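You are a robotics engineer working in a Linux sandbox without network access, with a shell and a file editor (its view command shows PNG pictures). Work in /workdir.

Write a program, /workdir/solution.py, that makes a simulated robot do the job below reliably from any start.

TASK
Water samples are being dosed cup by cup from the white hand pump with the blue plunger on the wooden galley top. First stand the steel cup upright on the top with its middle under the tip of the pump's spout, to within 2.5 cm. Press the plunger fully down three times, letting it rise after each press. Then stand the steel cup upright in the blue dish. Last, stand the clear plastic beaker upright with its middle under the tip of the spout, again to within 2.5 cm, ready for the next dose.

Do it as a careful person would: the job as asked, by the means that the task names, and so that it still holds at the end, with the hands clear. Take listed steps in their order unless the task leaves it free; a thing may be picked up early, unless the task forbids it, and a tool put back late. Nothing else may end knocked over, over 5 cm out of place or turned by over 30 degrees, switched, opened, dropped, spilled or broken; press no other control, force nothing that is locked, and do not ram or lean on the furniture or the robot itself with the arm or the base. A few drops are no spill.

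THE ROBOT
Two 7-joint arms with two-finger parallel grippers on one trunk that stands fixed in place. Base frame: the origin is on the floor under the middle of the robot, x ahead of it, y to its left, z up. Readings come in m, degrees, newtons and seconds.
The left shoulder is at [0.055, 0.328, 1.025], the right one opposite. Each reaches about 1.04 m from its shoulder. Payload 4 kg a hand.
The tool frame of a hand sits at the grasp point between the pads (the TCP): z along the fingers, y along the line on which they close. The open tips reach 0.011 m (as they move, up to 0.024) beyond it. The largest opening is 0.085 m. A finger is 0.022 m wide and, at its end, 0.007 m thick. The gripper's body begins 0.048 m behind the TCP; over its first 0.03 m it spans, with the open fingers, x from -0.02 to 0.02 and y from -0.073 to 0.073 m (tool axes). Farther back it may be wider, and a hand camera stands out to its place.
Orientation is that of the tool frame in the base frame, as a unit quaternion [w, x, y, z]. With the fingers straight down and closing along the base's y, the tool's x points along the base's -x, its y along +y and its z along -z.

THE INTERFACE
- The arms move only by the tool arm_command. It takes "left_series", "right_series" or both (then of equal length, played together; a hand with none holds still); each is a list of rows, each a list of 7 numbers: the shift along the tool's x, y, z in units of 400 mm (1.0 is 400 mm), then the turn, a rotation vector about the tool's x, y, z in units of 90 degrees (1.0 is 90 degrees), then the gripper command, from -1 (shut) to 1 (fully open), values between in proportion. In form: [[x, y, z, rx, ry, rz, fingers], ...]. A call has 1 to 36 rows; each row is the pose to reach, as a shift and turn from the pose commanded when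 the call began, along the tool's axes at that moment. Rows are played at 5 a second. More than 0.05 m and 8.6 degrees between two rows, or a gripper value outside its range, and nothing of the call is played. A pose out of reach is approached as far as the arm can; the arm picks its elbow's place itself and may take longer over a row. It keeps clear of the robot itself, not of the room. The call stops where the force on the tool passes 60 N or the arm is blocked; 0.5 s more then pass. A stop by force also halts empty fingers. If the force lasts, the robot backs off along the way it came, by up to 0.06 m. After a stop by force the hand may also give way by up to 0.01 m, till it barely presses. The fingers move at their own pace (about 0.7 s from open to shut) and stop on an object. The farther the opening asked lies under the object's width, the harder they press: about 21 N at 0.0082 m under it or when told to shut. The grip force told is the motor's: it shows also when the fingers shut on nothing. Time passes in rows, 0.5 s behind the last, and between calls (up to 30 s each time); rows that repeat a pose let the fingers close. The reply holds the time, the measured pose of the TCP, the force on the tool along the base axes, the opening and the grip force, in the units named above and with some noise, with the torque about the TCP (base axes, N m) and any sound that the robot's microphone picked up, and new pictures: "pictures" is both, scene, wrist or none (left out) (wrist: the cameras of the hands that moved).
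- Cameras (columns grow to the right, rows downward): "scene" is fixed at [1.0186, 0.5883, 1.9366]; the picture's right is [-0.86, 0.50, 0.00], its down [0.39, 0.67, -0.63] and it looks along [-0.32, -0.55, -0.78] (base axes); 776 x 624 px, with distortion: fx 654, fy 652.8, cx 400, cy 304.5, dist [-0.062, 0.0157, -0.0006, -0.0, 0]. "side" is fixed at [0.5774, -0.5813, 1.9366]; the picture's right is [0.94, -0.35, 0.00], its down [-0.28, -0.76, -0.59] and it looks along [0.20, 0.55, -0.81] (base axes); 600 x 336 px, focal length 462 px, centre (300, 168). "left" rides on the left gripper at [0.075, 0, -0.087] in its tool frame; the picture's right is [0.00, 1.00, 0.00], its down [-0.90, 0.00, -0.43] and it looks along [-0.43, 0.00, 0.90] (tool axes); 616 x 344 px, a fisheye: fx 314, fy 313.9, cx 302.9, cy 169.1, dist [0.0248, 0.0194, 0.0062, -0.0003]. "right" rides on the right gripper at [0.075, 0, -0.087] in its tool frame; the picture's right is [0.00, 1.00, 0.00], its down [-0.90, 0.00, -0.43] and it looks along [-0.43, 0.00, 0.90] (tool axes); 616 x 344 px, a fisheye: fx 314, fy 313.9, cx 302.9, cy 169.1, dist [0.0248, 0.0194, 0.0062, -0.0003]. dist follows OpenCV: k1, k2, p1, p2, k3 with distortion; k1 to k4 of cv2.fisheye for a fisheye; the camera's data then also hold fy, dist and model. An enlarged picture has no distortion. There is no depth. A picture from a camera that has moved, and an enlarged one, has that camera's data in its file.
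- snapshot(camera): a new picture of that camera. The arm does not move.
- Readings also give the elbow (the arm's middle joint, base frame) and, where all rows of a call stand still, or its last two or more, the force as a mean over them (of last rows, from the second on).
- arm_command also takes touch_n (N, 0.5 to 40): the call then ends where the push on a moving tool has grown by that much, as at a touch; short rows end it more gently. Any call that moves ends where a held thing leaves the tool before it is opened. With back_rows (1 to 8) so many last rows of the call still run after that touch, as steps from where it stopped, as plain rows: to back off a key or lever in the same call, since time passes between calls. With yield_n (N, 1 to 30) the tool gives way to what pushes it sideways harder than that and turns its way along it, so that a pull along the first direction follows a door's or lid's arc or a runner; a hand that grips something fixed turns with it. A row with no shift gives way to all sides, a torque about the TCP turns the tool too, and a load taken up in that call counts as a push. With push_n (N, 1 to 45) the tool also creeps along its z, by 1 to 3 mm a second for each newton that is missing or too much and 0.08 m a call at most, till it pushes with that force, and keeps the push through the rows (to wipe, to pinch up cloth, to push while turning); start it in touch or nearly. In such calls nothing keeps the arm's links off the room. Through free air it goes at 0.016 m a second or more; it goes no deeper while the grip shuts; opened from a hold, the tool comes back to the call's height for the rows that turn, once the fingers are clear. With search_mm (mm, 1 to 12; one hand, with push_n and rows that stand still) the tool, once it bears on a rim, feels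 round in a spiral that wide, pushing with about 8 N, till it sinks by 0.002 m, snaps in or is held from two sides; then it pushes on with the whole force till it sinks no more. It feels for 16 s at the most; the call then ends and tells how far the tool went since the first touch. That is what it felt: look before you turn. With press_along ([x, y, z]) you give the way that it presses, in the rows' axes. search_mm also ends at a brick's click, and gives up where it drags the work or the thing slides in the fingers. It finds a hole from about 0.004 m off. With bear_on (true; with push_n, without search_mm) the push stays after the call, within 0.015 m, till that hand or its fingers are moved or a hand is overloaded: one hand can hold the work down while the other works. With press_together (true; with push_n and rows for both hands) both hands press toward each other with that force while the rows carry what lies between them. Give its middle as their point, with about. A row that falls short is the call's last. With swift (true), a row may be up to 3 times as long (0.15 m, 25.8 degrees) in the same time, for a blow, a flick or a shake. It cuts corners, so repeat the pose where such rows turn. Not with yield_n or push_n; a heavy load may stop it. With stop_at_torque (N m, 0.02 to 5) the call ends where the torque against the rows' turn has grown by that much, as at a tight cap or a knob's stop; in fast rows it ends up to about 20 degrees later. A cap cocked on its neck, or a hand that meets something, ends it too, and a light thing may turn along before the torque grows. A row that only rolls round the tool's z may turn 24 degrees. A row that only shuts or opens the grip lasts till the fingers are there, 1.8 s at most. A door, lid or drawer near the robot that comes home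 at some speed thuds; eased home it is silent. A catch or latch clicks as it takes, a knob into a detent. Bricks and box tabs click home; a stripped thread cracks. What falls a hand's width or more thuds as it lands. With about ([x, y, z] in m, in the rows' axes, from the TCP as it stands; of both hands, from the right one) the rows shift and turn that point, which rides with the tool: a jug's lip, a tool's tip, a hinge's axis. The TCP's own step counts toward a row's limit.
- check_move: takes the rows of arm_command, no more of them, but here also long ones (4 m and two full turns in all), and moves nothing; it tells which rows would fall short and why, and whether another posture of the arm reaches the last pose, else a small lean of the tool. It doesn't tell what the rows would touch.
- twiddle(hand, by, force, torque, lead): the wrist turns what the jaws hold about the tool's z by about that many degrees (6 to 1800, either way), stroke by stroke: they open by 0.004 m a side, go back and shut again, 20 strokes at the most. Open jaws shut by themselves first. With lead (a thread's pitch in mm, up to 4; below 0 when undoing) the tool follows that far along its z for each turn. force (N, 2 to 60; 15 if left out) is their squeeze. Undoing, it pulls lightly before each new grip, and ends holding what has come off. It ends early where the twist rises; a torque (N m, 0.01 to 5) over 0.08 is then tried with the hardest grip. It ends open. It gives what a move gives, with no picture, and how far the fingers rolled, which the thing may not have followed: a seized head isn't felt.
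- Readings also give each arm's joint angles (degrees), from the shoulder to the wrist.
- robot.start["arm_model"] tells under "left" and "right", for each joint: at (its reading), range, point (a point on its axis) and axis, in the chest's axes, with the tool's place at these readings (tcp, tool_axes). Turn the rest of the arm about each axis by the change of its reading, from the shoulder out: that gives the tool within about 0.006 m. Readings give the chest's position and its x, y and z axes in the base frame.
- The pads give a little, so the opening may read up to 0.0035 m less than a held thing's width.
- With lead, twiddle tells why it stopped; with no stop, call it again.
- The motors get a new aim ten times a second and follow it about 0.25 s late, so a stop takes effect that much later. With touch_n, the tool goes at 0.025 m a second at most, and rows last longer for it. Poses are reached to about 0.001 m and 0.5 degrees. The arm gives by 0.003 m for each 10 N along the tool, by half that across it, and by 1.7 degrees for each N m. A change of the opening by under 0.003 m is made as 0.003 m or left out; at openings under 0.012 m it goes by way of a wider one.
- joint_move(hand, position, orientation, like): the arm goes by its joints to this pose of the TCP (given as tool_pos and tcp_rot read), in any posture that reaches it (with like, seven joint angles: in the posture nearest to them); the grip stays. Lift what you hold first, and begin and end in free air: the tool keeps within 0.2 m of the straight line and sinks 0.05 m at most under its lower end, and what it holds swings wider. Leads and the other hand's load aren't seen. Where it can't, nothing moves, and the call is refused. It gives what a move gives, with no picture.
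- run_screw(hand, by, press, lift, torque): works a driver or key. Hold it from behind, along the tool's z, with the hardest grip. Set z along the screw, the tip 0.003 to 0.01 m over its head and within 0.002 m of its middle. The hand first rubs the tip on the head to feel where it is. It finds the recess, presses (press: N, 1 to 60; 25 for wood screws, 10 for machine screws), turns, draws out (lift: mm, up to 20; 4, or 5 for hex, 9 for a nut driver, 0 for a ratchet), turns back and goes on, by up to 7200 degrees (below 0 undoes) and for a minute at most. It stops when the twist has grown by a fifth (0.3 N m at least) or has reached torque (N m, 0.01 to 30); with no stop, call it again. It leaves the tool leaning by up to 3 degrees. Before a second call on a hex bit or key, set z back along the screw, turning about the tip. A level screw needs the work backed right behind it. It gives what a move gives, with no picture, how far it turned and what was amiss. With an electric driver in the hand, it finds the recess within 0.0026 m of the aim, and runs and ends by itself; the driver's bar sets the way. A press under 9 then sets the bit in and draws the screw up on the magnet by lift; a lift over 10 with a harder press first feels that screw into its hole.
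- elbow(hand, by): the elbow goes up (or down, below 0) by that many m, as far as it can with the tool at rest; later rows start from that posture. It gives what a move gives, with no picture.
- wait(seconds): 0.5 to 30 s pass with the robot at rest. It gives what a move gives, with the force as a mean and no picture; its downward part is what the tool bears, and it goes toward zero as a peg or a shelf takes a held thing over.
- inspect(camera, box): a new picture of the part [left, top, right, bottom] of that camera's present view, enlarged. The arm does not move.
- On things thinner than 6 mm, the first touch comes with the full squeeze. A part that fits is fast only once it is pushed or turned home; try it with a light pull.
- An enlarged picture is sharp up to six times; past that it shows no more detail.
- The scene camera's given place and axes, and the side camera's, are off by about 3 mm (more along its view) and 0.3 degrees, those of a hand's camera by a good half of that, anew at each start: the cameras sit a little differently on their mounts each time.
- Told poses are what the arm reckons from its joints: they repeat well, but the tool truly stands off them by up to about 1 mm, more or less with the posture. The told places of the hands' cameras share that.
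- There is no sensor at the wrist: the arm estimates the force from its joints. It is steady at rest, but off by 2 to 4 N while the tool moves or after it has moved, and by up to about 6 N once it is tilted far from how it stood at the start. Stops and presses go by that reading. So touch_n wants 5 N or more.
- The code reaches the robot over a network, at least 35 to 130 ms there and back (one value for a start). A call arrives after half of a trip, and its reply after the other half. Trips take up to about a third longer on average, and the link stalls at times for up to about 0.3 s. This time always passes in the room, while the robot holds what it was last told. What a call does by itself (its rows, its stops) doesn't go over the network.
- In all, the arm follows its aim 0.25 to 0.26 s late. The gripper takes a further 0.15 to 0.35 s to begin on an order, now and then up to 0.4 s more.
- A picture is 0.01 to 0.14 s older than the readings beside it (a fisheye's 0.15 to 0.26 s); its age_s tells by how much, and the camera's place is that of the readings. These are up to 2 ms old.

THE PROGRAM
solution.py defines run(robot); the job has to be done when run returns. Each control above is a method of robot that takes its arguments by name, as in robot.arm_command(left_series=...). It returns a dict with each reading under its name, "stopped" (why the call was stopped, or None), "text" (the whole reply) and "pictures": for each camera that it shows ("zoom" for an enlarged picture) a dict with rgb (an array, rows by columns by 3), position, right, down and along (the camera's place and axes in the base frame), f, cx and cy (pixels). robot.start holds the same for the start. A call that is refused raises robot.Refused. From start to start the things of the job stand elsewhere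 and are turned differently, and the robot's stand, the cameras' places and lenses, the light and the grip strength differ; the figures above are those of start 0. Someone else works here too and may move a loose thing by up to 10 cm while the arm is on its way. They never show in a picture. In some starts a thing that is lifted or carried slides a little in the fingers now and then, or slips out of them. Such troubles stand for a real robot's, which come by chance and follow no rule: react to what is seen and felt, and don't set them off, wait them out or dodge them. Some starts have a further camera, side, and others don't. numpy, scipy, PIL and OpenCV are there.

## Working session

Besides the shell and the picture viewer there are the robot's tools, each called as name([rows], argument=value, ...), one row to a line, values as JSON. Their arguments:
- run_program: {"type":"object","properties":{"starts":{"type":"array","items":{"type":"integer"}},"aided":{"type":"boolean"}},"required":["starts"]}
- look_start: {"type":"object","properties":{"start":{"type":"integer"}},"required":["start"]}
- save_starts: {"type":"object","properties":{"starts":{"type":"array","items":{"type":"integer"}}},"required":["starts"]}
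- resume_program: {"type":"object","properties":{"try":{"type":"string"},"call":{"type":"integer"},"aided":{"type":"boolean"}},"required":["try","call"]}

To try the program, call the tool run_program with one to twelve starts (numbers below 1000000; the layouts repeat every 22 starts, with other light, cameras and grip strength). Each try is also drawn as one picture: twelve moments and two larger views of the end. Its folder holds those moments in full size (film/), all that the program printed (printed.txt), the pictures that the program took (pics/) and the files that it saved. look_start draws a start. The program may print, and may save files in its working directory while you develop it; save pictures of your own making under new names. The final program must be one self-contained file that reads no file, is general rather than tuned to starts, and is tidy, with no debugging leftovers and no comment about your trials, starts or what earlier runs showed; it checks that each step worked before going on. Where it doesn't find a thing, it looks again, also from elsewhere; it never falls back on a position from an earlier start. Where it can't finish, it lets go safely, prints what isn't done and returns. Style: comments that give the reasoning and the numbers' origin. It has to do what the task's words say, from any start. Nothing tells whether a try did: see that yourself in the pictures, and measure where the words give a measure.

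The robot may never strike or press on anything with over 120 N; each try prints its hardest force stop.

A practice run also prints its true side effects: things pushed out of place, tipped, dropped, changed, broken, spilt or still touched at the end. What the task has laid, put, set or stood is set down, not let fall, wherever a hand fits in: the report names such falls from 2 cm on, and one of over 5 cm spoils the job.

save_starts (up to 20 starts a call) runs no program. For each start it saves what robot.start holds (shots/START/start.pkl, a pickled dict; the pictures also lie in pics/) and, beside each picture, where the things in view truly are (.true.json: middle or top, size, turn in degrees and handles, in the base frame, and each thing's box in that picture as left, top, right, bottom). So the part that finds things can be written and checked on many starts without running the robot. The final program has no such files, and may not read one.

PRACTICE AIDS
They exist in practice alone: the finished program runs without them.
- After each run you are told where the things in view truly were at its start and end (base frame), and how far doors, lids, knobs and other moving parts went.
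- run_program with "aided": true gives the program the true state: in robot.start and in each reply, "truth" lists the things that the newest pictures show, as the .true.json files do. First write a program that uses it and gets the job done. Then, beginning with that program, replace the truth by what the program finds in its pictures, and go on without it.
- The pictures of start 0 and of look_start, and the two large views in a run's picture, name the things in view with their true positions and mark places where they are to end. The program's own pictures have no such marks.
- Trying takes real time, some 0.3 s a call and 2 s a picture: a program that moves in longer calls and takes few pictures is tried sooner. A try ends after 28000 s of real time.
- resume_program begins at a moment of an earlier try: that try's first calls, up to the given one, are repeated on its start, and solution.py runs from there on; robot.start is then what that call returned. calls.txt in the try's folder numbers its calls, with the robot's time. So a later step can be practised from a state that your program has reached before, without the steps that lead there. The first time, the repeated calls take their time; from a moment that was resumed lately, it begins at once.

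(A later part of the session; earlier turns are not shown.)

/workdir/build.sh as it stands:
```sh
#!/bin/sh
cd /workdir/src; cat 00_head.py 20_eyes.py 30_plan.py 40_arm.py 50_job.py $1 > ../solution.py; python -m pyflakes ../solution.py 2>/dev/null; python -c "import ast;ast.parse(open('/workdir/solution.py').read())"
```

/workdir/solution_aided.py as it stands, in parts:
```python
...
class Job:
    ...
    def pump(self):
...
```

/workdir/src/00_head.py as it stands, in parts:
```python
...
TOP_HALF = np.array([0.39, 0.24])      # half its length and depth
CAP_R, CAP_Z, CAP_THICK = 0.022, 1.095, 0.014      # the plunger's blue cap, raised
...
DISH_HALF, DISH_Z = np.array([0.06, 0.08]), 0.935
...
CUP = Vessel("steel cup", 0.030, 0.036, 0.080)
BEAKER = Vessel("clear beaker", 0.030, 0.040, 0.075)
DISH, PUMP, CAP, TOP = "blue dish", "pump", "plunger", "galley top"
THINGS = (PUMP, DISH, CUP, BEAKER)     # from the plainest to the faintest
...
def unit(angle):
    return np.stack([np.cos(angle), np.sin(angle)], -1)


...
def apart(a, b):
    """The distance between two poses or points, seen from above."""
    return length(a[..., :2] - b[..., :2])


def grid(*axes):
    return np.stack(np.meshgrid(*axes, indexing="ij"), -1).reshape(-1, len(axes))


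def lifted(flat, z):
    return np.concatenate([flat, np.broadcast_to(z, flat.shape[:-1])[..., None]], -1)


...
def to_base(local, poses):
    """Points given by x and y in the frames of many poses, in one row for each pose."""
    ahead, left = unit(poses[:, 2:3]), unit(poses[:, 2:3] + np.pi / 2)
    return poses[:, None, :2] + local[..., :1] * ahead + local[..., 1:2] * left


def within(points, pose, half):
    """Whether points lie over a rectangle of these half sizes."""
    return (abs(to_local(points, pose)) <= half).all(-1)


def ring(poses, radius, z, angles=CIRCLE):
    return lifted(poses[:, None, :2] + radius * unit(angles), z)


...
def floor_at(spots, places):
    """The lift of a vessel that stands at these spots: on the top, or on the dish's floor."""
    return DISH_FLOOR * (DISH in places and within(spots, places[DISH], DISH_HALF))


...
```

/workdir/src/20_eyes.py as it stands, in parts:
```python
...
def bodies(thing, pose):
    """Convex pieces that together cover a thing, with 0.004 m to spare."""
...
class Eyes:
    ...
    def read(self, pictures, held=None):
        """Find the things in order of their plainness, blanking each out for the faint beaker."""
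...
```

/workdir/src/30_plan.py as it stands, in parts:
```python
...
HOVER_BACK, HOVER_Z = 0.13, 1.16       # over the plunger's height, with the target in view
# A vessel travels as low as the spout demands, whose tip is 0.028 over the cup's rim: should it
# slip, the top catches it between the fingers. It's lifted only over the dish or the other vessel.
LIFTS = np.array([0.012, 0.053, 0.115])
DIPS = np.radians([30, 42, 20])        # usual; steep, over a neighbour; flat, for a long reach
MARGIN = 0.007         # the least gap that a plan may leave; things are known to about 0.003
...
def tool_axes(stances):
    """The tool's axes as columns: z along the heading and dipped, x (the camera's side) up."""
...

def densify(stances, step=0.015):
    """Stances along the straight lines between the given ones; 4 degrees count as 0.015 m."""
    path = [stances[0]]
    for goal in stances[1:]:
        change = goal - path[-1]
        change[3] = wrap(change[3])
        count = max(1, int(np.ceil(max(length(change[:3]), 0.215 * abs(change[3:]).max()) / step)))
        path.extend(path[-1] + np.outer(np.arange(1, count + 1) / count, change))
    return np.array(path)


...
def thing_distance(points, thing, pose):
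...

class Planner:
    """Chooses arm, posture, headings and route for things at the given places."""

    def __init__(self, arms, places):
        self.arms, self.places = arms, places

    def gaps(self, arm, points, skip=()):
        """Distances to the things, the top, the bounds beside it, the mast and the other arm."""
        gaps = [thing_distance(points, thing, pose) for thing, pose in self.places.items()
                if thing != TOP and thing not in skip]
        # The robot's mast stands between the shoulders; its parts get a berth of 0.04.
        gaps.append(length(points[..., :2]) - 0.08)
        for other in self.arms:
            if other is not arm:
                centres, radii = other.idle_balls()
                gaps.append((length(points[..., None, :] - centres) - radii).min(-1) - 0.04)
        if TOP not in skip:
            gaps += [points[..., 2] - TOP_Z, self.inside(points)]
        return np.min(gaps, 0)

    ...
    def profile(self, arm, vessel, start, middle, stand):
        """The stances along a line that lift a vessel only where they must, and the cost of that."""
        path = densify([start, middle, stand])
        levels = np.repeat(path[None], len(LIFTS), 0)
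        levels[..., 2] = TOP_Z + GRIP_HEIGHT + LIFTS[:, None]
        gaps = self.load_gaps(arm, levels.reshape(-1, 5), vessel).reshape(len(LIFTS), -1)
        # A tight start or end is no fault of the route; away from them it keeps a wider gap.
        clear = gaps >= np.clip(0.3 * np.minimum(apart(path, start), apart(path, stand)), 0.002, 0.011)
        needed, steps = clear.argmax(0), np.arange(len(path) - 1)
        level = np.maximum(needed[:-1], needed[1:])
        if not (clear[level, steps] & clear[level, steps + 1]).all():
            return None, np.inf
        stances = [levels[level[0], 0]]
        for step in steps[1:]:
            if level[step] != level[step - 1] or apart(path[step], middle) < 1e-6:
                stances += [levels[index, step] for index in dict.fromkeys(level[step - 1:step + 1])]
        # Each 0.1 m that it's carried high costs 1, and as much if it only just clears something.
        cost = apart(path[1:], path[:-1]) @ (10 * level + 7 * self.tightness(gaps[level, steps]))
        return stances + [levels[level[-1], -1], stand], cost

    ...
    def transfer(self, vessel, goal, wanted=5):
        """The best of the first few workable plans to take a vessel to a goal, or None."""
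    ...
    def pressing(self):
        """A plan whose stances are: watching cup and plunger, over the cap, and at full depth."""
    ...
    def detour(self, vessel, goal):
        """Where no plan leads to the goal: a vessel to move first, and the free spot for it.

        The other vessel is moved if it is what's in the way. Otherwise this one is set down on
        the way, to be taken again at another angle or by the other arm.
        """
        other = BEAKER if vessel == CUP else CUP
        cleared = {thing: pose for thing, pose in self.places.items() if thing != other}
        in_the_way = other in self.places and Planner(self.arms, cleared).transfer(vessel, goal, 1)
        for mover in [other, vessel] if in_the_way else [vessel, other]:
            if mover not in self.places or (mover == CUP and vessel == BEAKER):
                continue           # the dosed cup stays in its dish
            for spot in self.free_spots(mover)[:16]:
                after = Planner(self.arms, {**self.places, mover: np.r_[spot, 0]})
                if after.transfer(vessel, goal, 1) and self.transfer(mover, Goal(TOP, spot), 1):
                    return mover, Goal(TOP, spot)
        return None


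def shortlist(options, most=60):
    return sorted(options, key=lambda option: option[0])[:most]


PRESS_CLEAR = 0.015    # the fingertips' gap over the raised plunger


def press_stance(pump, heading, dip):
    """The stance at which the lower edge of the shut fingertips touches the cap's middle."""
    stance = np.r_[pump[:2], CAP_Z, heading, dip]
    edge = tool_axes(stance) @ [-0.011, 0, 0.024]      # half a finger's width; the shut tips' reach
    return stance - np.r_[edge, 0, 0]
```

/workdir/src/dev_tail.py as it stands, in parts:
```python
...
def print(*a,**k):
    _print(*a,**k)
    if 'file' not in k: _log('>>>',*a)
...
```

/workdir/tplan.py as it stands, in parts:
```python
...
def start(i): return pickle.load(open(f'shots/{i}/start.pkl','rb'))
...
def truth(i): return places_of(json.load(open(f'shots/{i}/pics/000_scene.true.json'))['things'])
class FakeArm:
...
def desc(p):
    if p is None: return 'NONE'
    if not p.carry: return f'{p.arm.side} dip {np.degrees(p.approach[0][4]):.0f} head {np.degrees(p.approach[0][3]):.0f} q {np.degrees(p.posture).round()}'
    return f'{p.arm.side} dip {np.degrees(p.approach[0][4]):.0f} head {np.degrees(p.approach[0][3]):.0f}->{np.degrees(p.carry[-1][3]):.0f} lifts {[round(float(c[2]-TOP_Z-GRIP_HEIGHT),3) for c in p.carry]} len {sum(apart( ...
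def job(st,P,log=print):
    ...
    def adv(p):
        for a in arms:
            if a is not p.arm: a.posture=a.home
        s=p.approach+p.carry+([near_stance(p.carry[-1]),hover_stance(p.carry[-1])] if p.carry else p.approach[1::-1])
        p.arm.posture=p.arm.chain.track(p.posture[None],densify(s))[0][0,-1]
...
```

```bash
cd /workdir; ./build.sh; cat tplan.py; (python tplan.py 0 1 2 3 4 5 6 7 8 9 10 > /tmp/p1.txt 2>&1 &  python tplan.py 11 12 13 14 15 16 17 18 19 20 21 > /tmp/p2.txt 2>&1; wait); cat /tmp/p1.txt /tmp/p2.txt | cut -c1-230
```

```text
import json,time,sys,pickle
exec(open('src/00_head.py').read()+open('src/30_plan.py').read())
np.set_printoptions(precision=3,suppress=True,linewidth=170)
def start(i): return pickle.load(open(f'shots/{i}/start.pkl','rb'))
def places_of(things):
    th={t['name']:t for t in things}; P={}
    for n,k in [('steel cup',CUP),('mixing beaker',BEAKER),('weighing dish',DISH)]:
        if n in th: P[k]=np.r_[th[n]['centre'][:2],np.radians(th[n]['yaw'])*(k==DISH)]
    if 'galley top' in th:
        P[TOP]=np.r_[th['galley top']['top'][:2],np.radians(th['galley top']['yaw'])]
        if 'galley pump plunger' in th: P[PUMP]=np.r_[th['galley pump plunger']['centre'][:2],P[TOP][2]-np.pi/2]
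    return P
def truth(i): return places_of(json.load(open(f'shots/{i}/pics/000_scene.true.json'))['things'])
class FakeArm:
    def __init__(s,st,side): s.side=side; s.chain=Chain(st,side); s.posture=np.radians(st[side+'_joint angles']); s.home=s.posture; s.failed=[]
    def idle_balls(s):
        b,r=s.chain.balls(s.home[None]); return b[0],r
def desc(p):
    if p is None: return 'NONE'
    if not p.carry: return f'{p.arm.side} dip {np.degrees(p.approach[0][4]):.0f} head {np.degrees(p.approach[0][3]):.0f} q {np.degrees(p.posture).round()}'
    return f'{p.arm.side} dip {np.degrees(p.approach[0][4]):.0f} head {np.degrees(p.approach[0][3]):.0f}->{np.degrees(p.carry[-1][3]):.0f} lifts {[round(float(c[2]-TOP_Z-GRIP_HEIGHT),3) for c in p.carry]} len {sum(apart(a,b) for a,b in zip(p.carry,p.carry[1:])):.2f} cost {p.cost:.2f} q {np.degrees(p.posture).round()}'
def job(st,P,log=print):
    arms=[FakeArm(st,s) for s in ('right','left')]
    def adv(p):
        for a in arms:
            if a is not p.arm: a.posture=a.home
        s=p.approach+p.carry+([near_stance(p.carry[-1]),hover_stance(p.carry[-1])] if p.carry else p.approach[1::-1])
        p.arm.posture=p.arm.chain.track(p.posture[None],densify(s))[0][0,-1]
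    ok=True
    for v,g in [(CUP,Goal(PUMP)),(None,None),(CUP,Goal(DISH)),(BEAKER,Goal(PUMP))]:
        t=time.time(); pl=Planner(arms,P)
        p=pl.pressing() if v is None else pl.transfer(v,g)
        if p is None and v:
            d=pl.detour(v,g); log('   detour',d,'%.1fs'%(time.time()-t))
            if d:
                p=pl.transfer(*d); log('     ',desc(p)); adv(p); P[d[0]]=np.r_[d[1].spot,0]; p=pl.transfer(v,g)
        log('  ',v.name if v else 'press',desc(p),'%.1fs'%(time.time()-t))
        if p: adv(p)
        else: ok=False
        if v: P[v]=np.r_[g.place(P),g.floor()-TOP_Z]
    return ok
if __name__=='__main__':
  for i in map(int,sys.argv[1:]):
    print('start',i); job(start(i),truth(i))
start 0
   steel cup right dip 30 head 26->6 lifts [0.012, 0.012, 0.012, -0.0] len 0.34 cost 2.04 q [ 55.  32.  50.  80. -68.  27.  51.] 1.1s
   press right dip 30 head 5 q [ 41.  22.  50.  95. -68.  20.  58.] 0.1s
   steel cup right dip 30 head -4->52 lifts [0.012, 0.012, 0.012, 0.053, 0.053, 0.004] len 0.53 cost 4.12 q [ 66.  37.  85.  95. -73.  29.  42.] 1.6s
   clear beaker right dip 30 head 55->6 lifts [0.012, 0.012, 0.012, -0.0] len 0.41 cost 1.87 q [ 57.   7.  53. 110. -76.  47.  96.] 1.4s
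start 1
   steel cup right dip 30 head -53->-76 lifts [0.012, 0.012, 0.012, -0.0] len 0.23 cost 1.64 q [-14. -13. -19. 125.  64.  50. -95.] 1.1s
   press right dip 30 head -54 q [ 26. -28.  52. 125.  84.  37. -77.] 0.1s
   steel cup right dip 30 head -76->-0 lifts [0.012, 0.012, 0.053, 0.053, 0.004] len 0.65 cost 4.04 q [ -8.  -4.  15. 118.  72.  47. -97.] 2.2s
   clear beaker right dip 30 head -101->-76 lifts [0.012, 0.012, 0.012, -0.0] len 0.20 cost 1.48 q [ -60.   -0.  -66.  115.   56.   91. -119.] 0.6s
start 2
   steel cup left dip 30 head -12->5 lifts [0.012, 0.012, 0.012, -0.0] len 0.18 cost 1.19 q [ 63.  42. 131. 124. -90.  89.  93.] 0.6s
   press left dip 30 head 9 q [ 52.  28.  90. 105. -87.  37.  72.] 0.1s
   steel cup left dip 30 head 5->11 lifts [0.012, 0.012, 0.012, 0.053, 0.053, 0.004] len 0.38 cost 3.32 q [ 55.  28.  88. 104. -87.  36.  71.] 1.1s
   clear beaker left dip 30 head 9->5 lifts [0.012, 0.012, 0.012, -0.0] len 0.22 cost 0.93 q [ 30.  31.  91. 104. -94.  58.  85.] 0.5s
start 3
   steel cup right dip 30 head 44->2 lifts [0.012, 0.012, 0.012, -0.0] len 0.32 cost 1.80 q [ 53.  -2.  57. 116. -70.  42.  95.] 1.2s
   press right dip 30 head 2 q [ 38.  21.  50.  95. -68.  20.  58.] 0.1s
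   steel cup right dip 30 head -8->49 lifts [0.012, 0.012, 0.012, 0.053, 0.053, 0.004] len 0.58 cost 3.80 q [ 63.  37.  86.  96. -73.  29.  43.] 1.5s
   clear beaker right dip 30 head 11->2 lifts [0.012, 0.012, 0.012, -0.0] len 0.33 cost 1.29 q [ 69.  44.  80.  81. -72.  34.  34.] 0.7s
start 4
   steel cup right dip 30 head 13->2 lifts [0.012, 0.012, 0.012, -0.0] len 0.37 cost 1.64 q [ 63.  50.  79.  69. -72.  39.  27.] 0.8s
   press right dip 30 head 2 q [ 38.  21.  50.  95. -68.  20.  58.] 0.1s
   steel cup right dip 30 head -8->37 lifts [0.012, 0.012, 0.012, 0.053, 0.053, 0.004] len 0.57 cost 3.72 q [ 63.  37.  86.  96. -73.  29.  43.] 1.5s
   clear beaker right dip 30 head 0->-18 lifts [0.012, 0.012, 0.012, -0.0] len 0.30 cost 1.45 q [  24.   -4.  -26.  118. -111.  -44.   85.] 1.6s
start 5
   steel cup right dip 42 head 39->2 lifts [0.012, 0.012, 0.012, -0.0] len 0.36 cost 2.39 q [ 70.  25.  75.  90. -65.  54.  61.] 1.0s
   press right dip 30 head 2 q [ 38.  21.  50.  95. -68.  20.  58.] 0.1s
   steel cup right dip 42 head 2->19 lifts [0.012, 0.012, 0.053, 0.053, 0.053, 0.012, 0.012, 0.053, 0.053, 0.004] len 0.31 cost 4.21 q [ 44.  27.  66.  84. -51.  43.  37.] 0.8s
   clear beaker right dip 30 head -18->-18 lifts [0.012, 0.012, 0.012, -0.0] len 0.11 cost 0.91 q [   3.    9.  -26.  105. -105.  -43.   86.] 1.0s
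start 6
   steel cup right dip 42 head 31->2 lifts [0.012, 0.012, 0.012, -0.0] len 0.32 cost 2.49 q [ 79.  -2.  69. 105. -28.  33.  40.] 1.4s
   press right dip 30 head 2 q [ 38.  21.  50.  95. -68.  20.  59.] 0.1s
   detour (Vessel(name='clear beaker', foot=0.03, rim=0.04, height=0.075), Goal(kind='galley top', spot=array([ 0.63, -0.28]))) 1.7s
      right dip 30 head -19->-15 lifts [0.012, 0.012, 0.012, -0.0] len 0.12 cost 0.84 q [   2.    9.  -26.  106. -105.  -43.   86.]
   steel cup right dip 30 head -8->25 lifts [0.012, 0.012, 0.012, 0.053, 0.053, 0.004] len 0.45 cost 3.46 q [ 63.  37.  86.  96. -73.  29.  43.] 4.0s
   clear beaker right dip 30 head -15->-18 lifts [0.012, 0.012, 0.012, -0.0] len 0.23 cost 1.23 q [  11.   -6.  -25.  120. -112.  -44.   85.] 1.5s
start 7
   steel cup right dip 30 head 14->-8 lifts [0.012, 0.012, 0.012, -0.0] len 0.33 cost 1.89 q [  14.   16.  -26.   98. -107.  -26.  102.] 1.2s
   press right dip 30 head 2 q [ 38.  21.  50.  95. -68.  20.  58.] 0.1s
   steel cup right dip 30 head -8->32 lifts [0.012, 0.012, 0.012, 0.053, 0.053, 0.004] len 0.62 cost 4.10 q [  -7.   19.  -26.   94. -108.  -27.  104.] 1.6s
   clear beaker right dip 30 head 10->2 lifts [0.012, 0.012, 0.012, -0.0] len 0.32 cost 1.33 q [ 66.  46.  79.  78. -72.  35.  32.] 0.7s
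start 8
   steel cup right dip 30 head 51->2 lifts [0.012, 0.012, 0.012, -0.0] len 0.46 cost 2.01 q [ 67.  -4.  62. 117. -68.  40.  93.] 1.6s
   press right dip 30 head 2 q [ 38.  21.  50.  95. -68.  20.  58.] 0.1s
   steel cup right dip 30 head -8->47 lifts [0.012, 0.012, 0.012, 0.053, 0.053, 0.004] len 0.68 cost 4.11 q [ 63.  37.  86.  96. -73.  29.  43.] 1.6s
   clear beaker right dip 30 head -5->-8 lifts [0.012, 0.012, 0.012, -0.0] len 0.18 cost 1.07 q [  15.   17.  -25.   96. -104.  -43.   90.] 1.0s
start 9
   steel cup left dip 30 head -28->-15 lifts [0.012, 0.012, 0.012, -0.0] len 0.36 cost 2.10 q [-42.   0.  32. 114. 122. -87. -63.] 1.2s
   press left dip 30 head 9 q [-63.  26. -76. 102.  86.  30. -71.] 0.1s
   steel cup left dip 30 head -15->34 lifts [0.012, 0.012, 0.053, 0.053, 0.004] len 0.61 cost 3.69 q [-16.  16.  11.  95. 109. -40. -93.] 1.6s
   clear beaker left dip 30 head -0->5 lifts [0.012, 0.012, 0.012, -0.0] len 0.16 cost 1.00 q [ -72.   45. -123.  122.   94.   65.  -78.] 0.6s
start 10
   steel cup left dip 30 head 48->5 lifts [0.012, 0.012, 0.012, -0.0] len 0.35 cost 1.76 q [ -72.   34. -123.  124.   84.  101. -111.] 0.8s
   press left dip 30 head 9 q [-63.  26. -76. 102.  86.  30. -71.] 0.1s
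   steel cup left dip 30 head 5->53 lifts [0.012, 0.012, 0.012, 0.053, 0.053, 0.004] len 0.56 cost 3.84 q [-59.  32. -82. 101. -90. -36. 109.] 1.2s
   clear beaker left dip 30 head 15->5 lifts [0.012, 0.012, 0.012, -0.0] len 0.25 cost 1.51 q [ -41.   33. -120.  122.   86.   97. -109.] 0.7s
start 11
   steel cup right dip 30 head -8->-18 lifts [0.012, 0.012, 0.053, 0.053, 0.012, 0.012, 0.012, -0.0] len 0.40 cost 3.62 q [  52.   20.  -23.   91. -109.  -76.   75.] 1.8s
   press right dip 30 head 2 q [ 38.  21.  50.  95. -68.  20.  58.] 0.1s
   steel cup right dip 30 head -8->35 lifts [0.012, 0.012, 0.012, 0.053, 0.053, 0.004] len 0.34 cost 3.20 q [ 63.  37.  86.  96. -73.  29.  43.] 1.1s
   clear beaker right dip 30 head 2->-18 lifts [0.012, 0.012, 0.012, -0.0] len 0.33 cost 1.78 q [ 19.  -7. -32. 120.  66.  43. -93.] 1.6s
start 12
   steel cup right dip 30 head -46->-76 lifts [0.012, 0.012, 0.012, -0.0] len 0.37 cost 2.13 q [  31.    0.  -27.  114.   57.   90. -118.] 1.1s
   press right dip 30 head -56 q [-60. -10. -30. 121.  61.  22. -77.] 0.1s
   steel cup right dip 30 head -66->2 lifts [0.012, 0.012, 0.012, 0.053, 0.053, 0.004] len 0.64 cost 3.71 q [-35.  -5. -20. 119.  69.  45. -95.] 2.7s
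   clear beaker right dip 30 head -24->-56 lifts [0.012, 0.012, 0.012, -0.0] len 0.39 cost 1.66 q [-20.   0. -20. 114.  70.  22. -81.] 1.1s
start 13
   steel cup right dip 30 head 29->-18 lifts [0.012, 0.012, 0.012, -0.0] len 0.40 cost 2.53 q [ -4.  24. -47.  92.  68.  20. -57.] 1.5s
   press right dip 30 head 2 q [  37.   21.   49.   95.  113.  -20. -123.] 0.1s
   steel cup right dip 30 head -18->40 lifts [0.012, 0.012, 0.012, 0.053, 0.053, 0.004] len 0.56 cost 4.22 q [ -3.  25. -34.  87.  79.  47. -87.] 1.9s
   clear beaker right dip 30 head 28->2 lifts [0.012, 0.012, 0.012, -0.0] len 0.24 cost 1.19 q [  63.   -2.   58.  116.  113.  -21. -100.] 1.0s
start 14
   steel cup right dip 42 head -2->-8 lifts [0.012, 0.012, 0.012, -0.0] len 0.36 cost 2.61 q [  46.   -1.    4.  106. -135.  -47.  112.] 1.3s
   press right dip 30 head 2 q [ 38.  21.  50.  95. -68.  20.  58.] 0.1s
   steel cup right dip 30 head -8->36 lifts [0.012, 0.012, 0.012, 0.053, 0.053, 0.004] len 0.54 cost 6.19 q [ 63.  37.  86.  96. -73.  29.  43.] 1.1s
   clear beaker right dip 30 head -16->-18 lifts [0.012, 0.012, 0.012, -0.0] len 0.13 cost 0.95 q [   5.    7.  -26.  108. -105.  -43.   86.] 1.0s
start 15
   steel cup right dip 30 head -16->-28 lifts [0.012, 0.012, 0.012, -0.0] len 0.21 cost 1.49 q [   6.   15.  -51.  103.   78.   69. -104.] 1.0s
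   press right dip 30 head 2 q [  37.   21.   49.   95.  113.  -20. -123.] 0.1s
   steel cup right dip 30 head -8->22 lifts [0.012, 0.012, 0.012, 0.053, 0.053, 0.004] len 0.54 cost 3.64 q [ -1.  18. -17.  94.  68.  24. -73.] 1.7s
   clear beaker right dip 30 head -26->-18 lifts [0.012, 0.012, 0.012, -0.0] len 0.27 cost 1.33 q [  32.   -2.  -19.  116.   66.   67. -106.] 0.9s
start 16
   steel cup right dip 30 head 22->-18 lifts [0.012, 0.012, 0.012, -0.0] len 0.58 cost 2.32 q [ 24.  45. -38.  54.  70.  41. -53.] 2.3s
   press right dip 30 head 2 q [  37.   21.   49.   95.  113.  -19. -122.] 0.1s
   steel cup right dip 30 head -8->31 lifts [0.012, 0.012, 0.012, 0.053, 0.053, 0.004] len 0.59 cost 3.84 q [ -1.  18. -17.  94.  68.  24. -74.] 1.9s
   clear beaker right dip 30 head 3->2 lifts [0.012, 0.012, 0.012, -0.0] len 0.19 cost 1.16 q [ 69.  38.  82.  91. -72.  29.  40.] 0.6s
start 17
   steel cup right dip 30 head 45->2 lifts [0.012, 0.012, 0.012, -0.0] len 0.35 cost 2.65 q [ 50.   5.  56. 111. -75.  47.  96.] 2.0s
   press right dip 30 head 2 q [ 38.  21.  50.  95. -68.  20.  58.] 0.1s
   steel cup right dip 30 head 2->42 lifts [0.012, 0.012, 0.012, 0.053, 0.053, 0.004] len 0.45 cost 4.88 q [ 40.  19.  51.  98. -68.  19.  59.] 2.1s
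   clear beaker right dip 30 head -11->-8 lifts [0.012, 0.012, 0.012, -0.0] len 0.16 cost 1.01 q [  10.    5.  -26.  110. -106.  -43.   85.] 0.9s
start 18
   steel cup right dip 30 head 7->-8 lifts [0.012, 0.012, 0.012, -0.0] len 0.23 cost 1.62 q [   7.   20.  -26.   92. -108.  -27.  105.] 1.1s
   press right dip 30 head 2 q [ 38.  21.  50.  95. -68.  20.  58.] 0.1s
   steel cup right dip 30 head -8->26 lifts [0.012, 0.012, 0.012, 0.053, 0.053, 0.004] len 0.44 cost 3.30 q [ 63.  37.  86.  96. -73.  29.  43.] 1.3s
   clear beaker right dip 30 head -27->-18 lifts [0.012, 0.012, 0.012, -0.0] len 0.28 cost 1.40 q [  17.   -2.  -32.  116. -115.  -66.   74.] 0.9s
start 19
   steel cup right dip 30 head 47->2 lifts [0.012, 0.012, 0.012, -0.0] len 0.38 cost 1.53 q [ 65.  13.  75. 109. -81.  56.  97.] 1.6s
   press right dip 30 head 2 q [ 38.  21.  50.  95. -68.  20.  59.] 0.1s
   steel cup right dip 30 head -8->24 lifts [0.012, 0.012, 0.012, 0.053, 0.053, 0.012, 0.012, 0.053, 0.053, 0.004] len 0.64 cost 5.06 q [  -7.   19.  -26.   94. -108.  -27.  104.] 1.5s
   clear beaker right dip 30 head 12->-8 lifts [0.012, 0.012, 0.012, -0.0] len 0.30 cost 1.29 q [  12.   16.  -26.   97. -107.  -26.  102.] 1.0s
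start 20
   steel cup right dip 30 head 10->-18 lifts [0.012, 0.012, 0.012, -0.0] len 0.29 cost 1.56 q [ 13.  -0. -20. 115.  70.  22. -81.] 1.9s
   press right dip 30 head 2 q [  37.   21.   49.   95.  113.  -20. -123.] 0.1s
   steel cup right dip 20 head 2->41 lifts [0.012, 0.012, 0.012, 0.115, 0.115, 0.053, 0.053, 0.012, 0.012, 0.053, 0.053, 0.004] len 0.66 cost 6.90 q [ 44.  21.  56. 107.  53. -22. -64.] 1.4s
   clear beaker right dip 30 head 24->2 lifts [0.012, 0.012, 0.012, -0.0] len 0.21 cost 1.13 q [ 44.  16.  53. 101. 100. -34. -97.] 1.0s
start 21
   steel cup right dip 30 head -51->-28 lifts [0.012, 0.012, 0.012, -0.0] len 0.24 cost 1.97 q [  65.   33.   28.   71. -135.  -84.   81.] 1.0s
   press right dip 30 head 2 q [ 38.  21.  50.  95. -68.  20.  58.] 0.1s
   steel cup right dip 30 head -8->30 lifts [0.012, 0.012, 0.012, 0.053, 0.053, 0.004] len 0.51 cost 3.61 q [  -7.   19.  -26.   94. -108.  -27.  104.] 1.4s
   clear beaker right dip 30 head -21->-18 lifts [0.012, 0.012, 0.012, -0.0] len 0.20 cost 1.01 q [   2.   -3.  -26.  117. -110.  -43.   85.] 1.1s
```

```bash
cd /workdir; grep -v " play " runs/016_start128/log.txt | sed -E 's/ q \[[^]]*\]//' | cut -c1-175 | grep -B6 -A6 ">>> Planning"; echo; grep -l "RAISES Moved" runs/01[5-9]*/log.txt runs/02[12]*/log.txt | tr '\n' ' '
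```

```text
  22.3 look #1 pump 0.965,-0.304 ri0.85 | dish 0.882,0.072 sc0.99 |  cup 0.838,-0.100 ri0.92 | aker 0.583,-0.308 si1.00
  22.3 aim_at [0.8364 -0.1002 0.9540 h6 d30.0]
  25.2 look #2 pump 0.965,-0.304 ri0.45 | dish 0.881,0.071 ri0.93 |  cup 0.838,-0.100 ri0.93 | aker 0.583,-0.308 -
  25.2 aim_at [0.8355 -0.1006 0.9540 h6 d30.0]
  27.5 look #3 pump 0.965,-0.304 - | dish 0.880,0.071 ri0.89 |  cup 0.838,-0.100 - | aker 0.583,-0.308 -
  27.5 aim_at RAISES Upset("the steel cup isn't to be seen from here")
>>> Planning anew: the steel cup isn't to be seen from here.
  31.1 look #4 pump 0.965,-0.304 ri0.80 | dish 0.883,0.071 ri0.97 |  cup 0.764,-0.162 ri0.92 | aker 0.583,-0.308 si1.00
== begin right [0.6326 -0.1467 1.1600 h-7 d30.0] [0.7059 -0.1551 0.9865 h-7 d30.0] [0.7618 -0.1615 0.9540 h-7 d30.0] carry [0.7618 -0.1615 0.9660 h-7 d30.0] [0.8127 -0.2322 0.
  35.7 swing r [0.6323 -0.1469 1.1601 h-7 d30.0] miss 0.0 F [4.1 0.6 0.3] w 0.0853 g 0  
  36.5 look #5 pump 0.965,-0.304 ri0.82 | dish 0.882,0.073 sc0.99 |  cup 0.765,-0.161 ri0.91 | aker 0.583,-0.308 sc1.00
  36.5 aim_at [0.7628 -0.1610 0.9540 h-7 d30.0]
  39.0 look #6 pump 0.965,-0.304 - | dish 0.882,0.072 ri0.91 |  cup 0.763,-0.162 ri0.90 | aker 0.583,-0.308 -

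runs/015_start114/log.txt runs/015_start115/log.txt runs/015_start121/log.txt runs/016_start125/log.txt runs/016_start126/log.txt runs/016_start129/log.txt runs/016_start130/log.txt runs/016_start135/log.txt runs/022_start136/log.txt runs/022_start137/log.txt runs/022_start139/log.txt runs/022_start141/log.txt runs/022_start147/log.txt 
```

```bash
cd /workdir; cp -r src old/src_022; python - <<'E'
import re
def sub(path, old, new):
    s=open(path).read(); assert s.count(old)==1,(path,old,s.count(old)); open(path,'w').write(s.replace(old,new))
P='src/30_plan.py'
sub(P,'''# A vessel travels as low as the spout demands, whose tip is 0.028 over the cup's rim: should it
# slip, the top catches it between the fingers. It's lifted only over the dish or the other vessel.
LIFTS = np.array([0.012, 0.053, 0.115])
''','''# A vessel travels low: the spout's tip is 0.028 over the cup's rim, and should it slip, the top
# catches it between the fingers. The other lifts clear the dish (by 0.018) and the other vessel.
LIFTS = np.array([0.012, 0.053, 0.115])
PRESS_CLEAR = 0.015    # the fingertips' gap over the raised plunger
''')
sub(P,'''def densify(stances, step=0.015):''','''def press_stance(pump, heading, dip):
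    """The stance at which the lower edge of the shut fingertips touches the cap's middle."""
    stance = np.r_[pump[:2], CAP_Z, heading, dip]
    edge = tool_axes(stance) @ [-0.011, 0, 0.024]      # half a finger's width; the shut tips' reach
    return stance - np.r_[edge, 0, 0]


def densify(stances, step=0.015):''')
s=open(P).read(); s=s[:s.index('\n\ndef shortlist')]; open(P,'w').write(s)
sub(P,'''class Planner:
    """Chooses arm, posture, headings and route for things at the given places."""

    def __init__(self, arms, places):
        self.arms, self.places = arms, places
''','''def shortlist(options, most=60):
    return sorted(options, key=lambda option: option[0])[:most]


class Planner:
    """Chooses arm, posture, headings and route for things at the given places.

    Unless it may hop over things, it lifts a vessel only to get it into the dish or out of it.
    """

    def __init__(self, arms, places, may_hop=False):
        self.arms, self.places, self.may_hop = arms, places, may_hop
''')
sub(P,'''        if not (clear[level, steps] & clear[level, steps + 1]).all():
            return None, np.inf
''','''        hops = level.max() > 1 or np.count_nonzero(np.diff(level)) > 1
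        if hops > self.may_hop or not (clear[level, steps] & clear[level, steps + 1]).all():
            return None, np.inf
''')
sub(P,'''Planner(self.arms, cleared).transfer(vessel, goal, 1)''','''self.supposing(cleared).transfer(vessel, goal, 1)''')
sub(P,'''Planner(self.arms, {**self.places, mover: np.r_[spot, 0]})''','''self.supposing({**self.places, mover: np.r_[spot, 0]})''')
sub(P,'''    def gaps(self, arm, points, skip=()):''','''    def supposing(self, places):
        return Planner(self.arms, places, self.may_hop)

    def gaps(self, arm, points, skip=()):''')
E
tail -22 src/30_plan.py
python - <<'E'
s=open('/workdir/tplan.py').read()
old=s[s.index("        t=time.time(); pl=Planner(arms,P)"):s.index("        log('  ',v.name if v")]
new='''        t=time.time()
        for hop in (False,True):
            pl=Planner(arms,P,hop)
            p=pl.pressing() if v is None else pl.transfer(v,g)
            if p is None and v:
                d=pl.detour(v,g); log('   detour',d and (d[0].name,d[1].spot),'%.1fs'%(time.time()-t))
                if d:
                    p=pl.transfer(*d); log('     ',desc(p)); adv(p); P[d[0]]=np.r_[d[1].spot,0]; p=pl.transfer(v,g)
            if p: break
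        if hop: log('   HOP')
'''
open('/workdir/tplan.py','w').write(s.replace(old,new))
E
(python tplan.py 5 11 6 > /tmp/p1.txt 2>&1 &  python tplan.py 19 20 > /tmp/p2.txt 2>&1; wait); cat /tmp/p1.txt /tmp/p2.txt | cut -c1-200
```

```text
                       if thing not in (TOP, vessel)]
                      + [apart(spots, spout_tip(self.places[PUMP])) - 0.1], 0)
        spots = spots[room > 0.09]
        return spots[np.argsort(apart(spots, self.places[vessel]))]

    def detour(self, vessel, goal):
        """Where no plan leads to the goal: a vessel to move first, and the free spot for it.

        The other vessel is moved if it is what's in the way. Otherwise this one is set down on
        the way, to be taken again at another angle or by the other arm.
        """
        other = BEAKER if vessel == CUP else CUP
        cleared = {thing: pose for thing, pose in self.places.items() if thing != other}
        in_the_way = other in self.places and self.supposing(cleared).transfer(vessel, goal, 1)
        for mover in [other, vessel] if in_the_way else [vessel, other]:
            if mover not in self.places or (mover == CUP and vessel == BEAKER):
                continue           # the dosed cup stays in its dish
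            for spot in self.free_spots(mover)[:16]:
                after = self.supposing({**self.places, mover: np.r_[spot, 0]})
                if after.transfer(vessel, goal, 1) and self.transfer(mover, Goal(TOP, spot), 1):
                    return mover, Goal(TOP, spot)
        return None
start 5
   steel cup right dip 42 head 39->2 lifts [0.012, 0.012, 0.012, -0.0] len 0.36 cost 2.39 q [ 70.  25.  75.  90. -65.  54.  61.] 0.9s
   press right dip 30 head 2 q [ 38.  21.  50.  95. -68.  20.  58.] 0.1s
   steel cup right dip 42 head 2->29 lifts [0.012, 0.012, 0.012, 0.053, 0.053, 0.004] len 0.51 cost 4.51 q [ 44.  27.  66.  84. -51.  43.  37.] 0.7s
   clear beaker right dip 30 head -18->-18 lifts [0.012, 0.012, 0.012, -0.0] len 0.11 cost 0.92 q [   3.    9.  -26.  105. -105.  -43.   86.] 1.0s
start 11
   steel cup right dip 42 head 52->-8 lifts [0.012, 0.012, 0.012, -0.0] len 0.43 cost 2.98 q [ 66.   5.  62. 102. -51.  50.  71.] 2.0s
   press right dip 30 head 2 q [ 38.  21.  50.  95. -68.  20.  58.] 0.1s
   steel cup right dip 30 head -8->35 lifts [0.012, 0.012, 0.012, 0.053, 0.053, 0.004] len 0.34 cost 3.20 q [ 63.  37.  86.  96. -73.  29.  43.] 1.0s
   clear beaker right dip 30 head 2->-18 lifts [0.012, 0.012, 0.012, -0.0] len 0.33 cost 1.78 q [ 19.  -7. -32. 120.  66.  43. -93.] 1.5s
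start 6
   steel cup right dip 42 head 31->2 lifts [0.012, 0.012, 0.012, -0.0] len 0.32 cost 2.49 q [ 79.  -2.  69. 105. -28.  33.  40.] 1.1s
   press right dip 30 head 2 q [ 38.  21.  50.  95. -68.  20.  59.] 0.1s
   detour ('clear beaker', array([ 0.63, -0.28])) 1.6s
      right dip 30 head -19->-15 lifts [0.012, 0.012, 0.012, -0.0] len 0.12 cost 0.84 q [   2.    9.  -26.  106. -105.  -43.   86.]
   steel cup right dip 30 head -8->25 lifts [0.012, 0.012, 0.012, 0.053, 0.053, 0.004] len 0.45 cost 3.46 q [ 63.  37.  86.  96. -73.  29.  43.] 3.7s
   clear beaker right dip 30 head -15->-18 lifts [0.012, 0.012, 0.012, -0.0] len 0.23 cost 1.23 q [  11.   -6.  -25.  120. -112.  -44.   85.] 1.4s
start 19
   steel cup right dip 30 head 47->2 lifts [0.012, 0.012, 0.012, -0.0] len 0.38 cost 1.53 q [ 65.  13.  75. 109. -81.  56.  97.] 1.5s
   press right dip 30 head 2 q [ 38.  21.  50.  95. -68.  20.  59.] 0.1s
   steel cup right dip 30 head -28->24 lifts [0.012, 0.012, 0.053, 0.053, 0.053, 0.004] len 0.53 cost 4.60 q [  28.   27.    4.   78. -118.  -50.   95.] 2.5s
   clear beaker right dip 30 head 12->-8 lifts [0.012, 0.012, 0.012, -0.0] len 0.30 cost 1.29 q [  12.   16.  -26.   97. -107.  -26.  102.] 0.9s
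start 20
   steel cup right dip 30 head 10->-18 lifts [0.012, 0.012, 0.012, -0.0] len 0.29 cost 1.56 q [ 13.  -0. -20. 115.  70.  22. -81.] 1.9s
   press right dip 30 head 2 q [  37.   21.   49.   95.  113.  -20. -123.] 0.1s
   steel cup right dip 30 head -38->31 lifts [0.012, 0.012, 0.012, 0.053, 0.053, 0.004] len 0.48 cost 5.29 q [ 27.  36.  -5.  63.  64.  68. -88.] 4.1s
   clear beaker right dip 30 head 24->2 lifts [0.012, 0.012, 0.012, -0.0] len 0.21 cost 1.24 q [ 44.  16.  53. 101. 100. -34. -97.] 0.9s
```

```bash
cd /workdir; python - <<'E'
def sub(path, old, new):
    s=open(path).read(); assert s.count(old)==1,(path,old,s.count(old)); open(path,'w').write(s.replace(old,new))
P='src/30_plan.py'
sub(P,'''        hops = level.max() > 1 or np.count_nonzero(np.diff(level)) > 1
        if hops > self.may_hop or not (clear[level, steps] & clear[level, steps + 1]).all():
            return None, np.inf
''','''        strides = apart(path[1:], path[:-1])
        hops = strides @ level > ENTRY * floor_at(path[[0, -1]], self.places).any()
        if hops > self.may_hop or not (clear[level, steps] & clear[level, steps + 1]).all():
            return None, np.inf
''')
sub(P,'''        cost = apart(path[1:], path[:-1]) @ (10 * level''','''        cost = strides @ (10 * level''')
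sub(P,'''PRESS_CLEAR = 0.015 ''','''ENTRY = 0.165          # the way over the dish: half its diagonal, the cup's radius and a gap
PRESS_CLEAR = 0.015 ''')
E
grep -n "def floor_at" -A3 src/00_head.py
(python tplan.py 0 1 2 3 4 5 6 7 8 9 10 > /tmp/p1.txt 2>&1 &  python tplan.py 11 12 13 14 15 16 17 18 19 20 21 > /tmp/p2.txt 2>&1; wait); cat /tmp/p1.txt /tmp/p2.txt | grep -E "start|0.053|detour|HOP|NONE|Error" | cut -c1-200
```

```text
119:def floor_at(spots, places):
120-    """The lift of a vessel that stands at these spots: on the top, or on the dish's floor."""
121-    return DISH_FLOOR * (DISH in places and within(spots, places[DISH], DISH_HALF))
122-
start 0
   steel cup right dip 30 head -4->52 lifts [0.012, 0.012, 0.012, 0.053, 0.053, 0.004] len 0.53 cost 4.12 q [ 66.  37.  85.  95. -73.  29.  42.] 1.5s
start 1
   steel cup right dip 30 head -76->-0 lifts [0.012, 0.012, 0.053, 0.053, 0.004] len 0.65 cost 4.04 q [ -8.  -4.  15. 118.  72.  47. -97.] 2.1s
start 2
   steel cup left dip 30 head 5->11 lifts [0.012, 0.012, 0.012, 0.053, 0.053, 0.004] len 0.38 cost 3.32 q [ 55.  28.  88. 104. -87.  36.  71.] 1.0s
start 3
   steel cup right dip 30 head -8->49 lifts [0.012, 0.012, 0.012, 0.053, 0.053, 0.004] len 0.58 cost 3.80 q [ 63.  37.  86.  96. -73.  29.  43.] 1.5s
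start 4
   steel cup right dip 30 head -8->37 lifts [0.012, 0.012, 0.012, 0.053, 0.053, 0.004] len 0.57 cost 3.72 q [ 63.  37.  86.  96. -73.  29.  43.] 1.4s
start 5
   steel cup right dip 42 head 2->19 lifts [0.012, 0.012, 0.053, 0.053, 0.053, 0.012, 0.012, 0.053, 0.053, 0.004] len 0.31 cost 4.21 q [ 44.  27.  66.  84. -51.  43.  37.] 0.7s
start 6
   detour ('clear beaker', array([ 0.63, -0.28])) 1.6s
   steel cup right dip 30 head -8->25 lifts [0.012, 0.012, 0.012, 0.053, 0.053, 0.004] len 0.45 cost 3.46 q [ 63.  37.  86.  96. -73.  29.  43.] 3.7s
start 7
   steel cup right dip 30 head -8->32 lifts [0.012, 0.012, 0.012, 0.053, 0.053, 0.004] len 0.62 cost 4.10 q [  -7.   19.  -26.   94. -108.  -27.  104.] 1.4s
start 8
   steel cup right dip 30 head -8->47 lifts [0.012, 0.012, 0.012, 0.053, 0.053, 0.004] len 0.68 cost 4.11 q [ 63.  37.  86.  96. -73.  29.  43.] 1.5s
start 9
   steel cup left dip 30 head -15->34 lifts [0.012, 0.012, 0.053, 0.053, 0.004] len 0.61 cost 3.69 q [-16.  16.  11.  95. 109. -40. -93.] 1.7s
start 10
   steel cup left dip 30 head 5->53 lifts [0.012, 0.012, 0.012, 0.053, 0.053, 0.004] len 0.56 cost 3.84 q [-59.  32. -82. 101. -90. -36. 109.] 1.2s
start 11
   steel cup right dip 30 head -8->35 lifts [0.012, 0.012, 0.012, 0.053, 0.053, 0.004] len 0.34 cost 3.20 q [ 63.  37.  86.  96. -73.  29.  43.] 1.0s
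start 12
   steel cup right dip 30 head -66->2 lifts [0.012, 0.012, 0.012, 0.053, 0.053, 0.004] len 0.64 cost 3.71 q [-35.  -5. -20. 119.  69.  45. -95.] 2.6s
start 13
   steel cup right dip 30 head -18->40 lifts [0.012, 0.012, 0.012, 0.053, 0.053, 0.004] len 0.56 cost 4.22 q [ -3.  25. -34.  87.  79.  47. -87.] 1.7s
start 14
   steel cup right dip 30 head -8->36 lifts [0.012, 0.012, 0.012, 0.053, 0.053, 0.004] len 0.54 cost 6.19 q [ 63.  37.  86.  96. -73.  29.  43.] 1.0s
start 15
   steel cup right dip 30 head -8->22 lifts [0.012, 0.012, 0.012, 0.053, 0.053, 0.004] len 0.54 cost 3.64 q [ -1.  18. -17.  94.  68.  24. -73.] 1.5s
start 16
   steel cup right dip 30 head -8->31 lifts [0.012, 0.012, 0.012, 0.053, 0.053, 0.004] len 0.59 cost 3.84 q [ -1.  18. -17.  94.  68.  24. -74.] 1.8s
start 17
   steel cup right dip 42 head 2->32 lifts [0.012, 0.012, 0.012, 0.053, 0.053, 0.004] len 0.45 cost 3.98 q [ 44.  27.  66.  84. -51.  43.  37.] 2.8s
start 18
   steel cup right dip 30 head -8->26 lifts [0.012, 0.012, 0.012, 0.053, 0.053, 0.004] len 0.44 cost 3.30 q [ 63.  37.  86.  96. -73.  29.  43.] 1.2s
start 19
   steel cup right dip 30 head -28->24 lifts [0.012, 0.012, 0.053, 0.053, 0.053, 0.004] len 0.53 cost 4.60 q [  28.   27.    4.   78. -118.  -50.   95.] 2.6s
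start 20
   steel cup right dip 30 head -38->31 lifts [0.012, 0.012, 0.012, 0.053, 0.053, 0.004] len 0.48 cost 5.29 q [ 27.  36.  -5.  63.  64.  68. -88.] 4.0s
start 21
   steel cup right dip 30 head -8->30 lifts [0.012, 0.012, 0.012, 0.053, 0.053, 0.004] len 0.51 cost 3.61 q [  -7.   19.  -26.   94. -108.  -27.  104.] 1.5s
```

```bash
cd /workdir; python - <<'E'
def sub(path, old, new):
    s=open(path).read(); assert s.count(old)==1,(path,old,s.count(old)); open(path,'w').write(s.replace(old,new))
P='src/30_plan.py'
sub(P,'''        hops = strides @ level > ENTRY * floor_at(path[[0, -1]], self.places).any()
''','''        hops = np.count_nonzero(np.diff(level)) > 1 or strides @ level > ENTRY
''')
E
cat > tplan_rand.py <<'E'
# planner robustness: each layout with one loose thing moved by up to 10 cm, and 3 mm noise on all
exec(open('tplan.py').read().split("if __name__")[0])
for seed in range(int(sys.argv[1]),int(sys.argv[2])):
    rng=np.random.default_rng(seed); i=seed%22; P=truth(i)
    for _ in range(200):
        th=[CUP,BEAKER,DISH][rng.integers(3)]; Q=dict(P)
        Q[th]=P[th]+np.r_[rng.uniform(0.04,0.1)*unit(rng.uniform(0,7)),0]
        pts=np.vstack(bodies(th,Q[th])) if False else (ring(Q[th][None],th.rim,0.93)[0] if th!=DISH else lifted(to_base(grid(np.linspace(-1,1,9),np.linspace(-1,1,9))*DISH_HALF,Q[th][None])[0],0.93))
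        if within(pts,P[TOP],TOP_HALF).all() and min(thing_distance(pts,o,Q[o]).min() for o in THINGS if o!=th)>0.01: break
    out=[]; t=time.time(); ok=job(start(i),Q,lambda *a:out.append(' '.join(map(str,a))))
    tag=' '.join(k for k in ('detour','HOP','NONE') if any(k in o for o in out))
    print(seed,i,str(th),Q[th][:2],'OK' if ok else 'FAIL',tag,'%.0fs'%(time.time()-t),flush=True)
    if 'HOP' in tag or not ok: print('\n'.join(out),flush=True)
E
(timeout 560 python tplan_rand.py 0 44 > /tmp/p1.txt 2>&1 &  timeout 560 python tplan_rand.py 44 88 > /tmp/p2.txt 2>&1; wait); cat /tmp/p1.txt /tmp/p2.txt | grep -c OK;  cat /tmp/p1.txt /tmp/p2.txt | grep -v "OK  [0-9]*s" | cut -c1-180
```

```text
88
4 4 blue dish [0.891 0.281] OK detour 6s
11 11 steel cup [0.779 0.012] OK detour 19s
28 6 steel cup [0.943 0.074] OK detour 6s
36 14 clear beaker [ 0.86 -0.3 ] OK detour 8s
42 20 clear beaker [ 0.86 -0.3 ] OK detour 5s
60 16 steel cup [0.719 0.245] OK detour 8s
72 6 clear beaker [ 0.86 -0.3 ] OK detour 7s
77 11 steel cup [0.779 0.012] OK detour 20s
```

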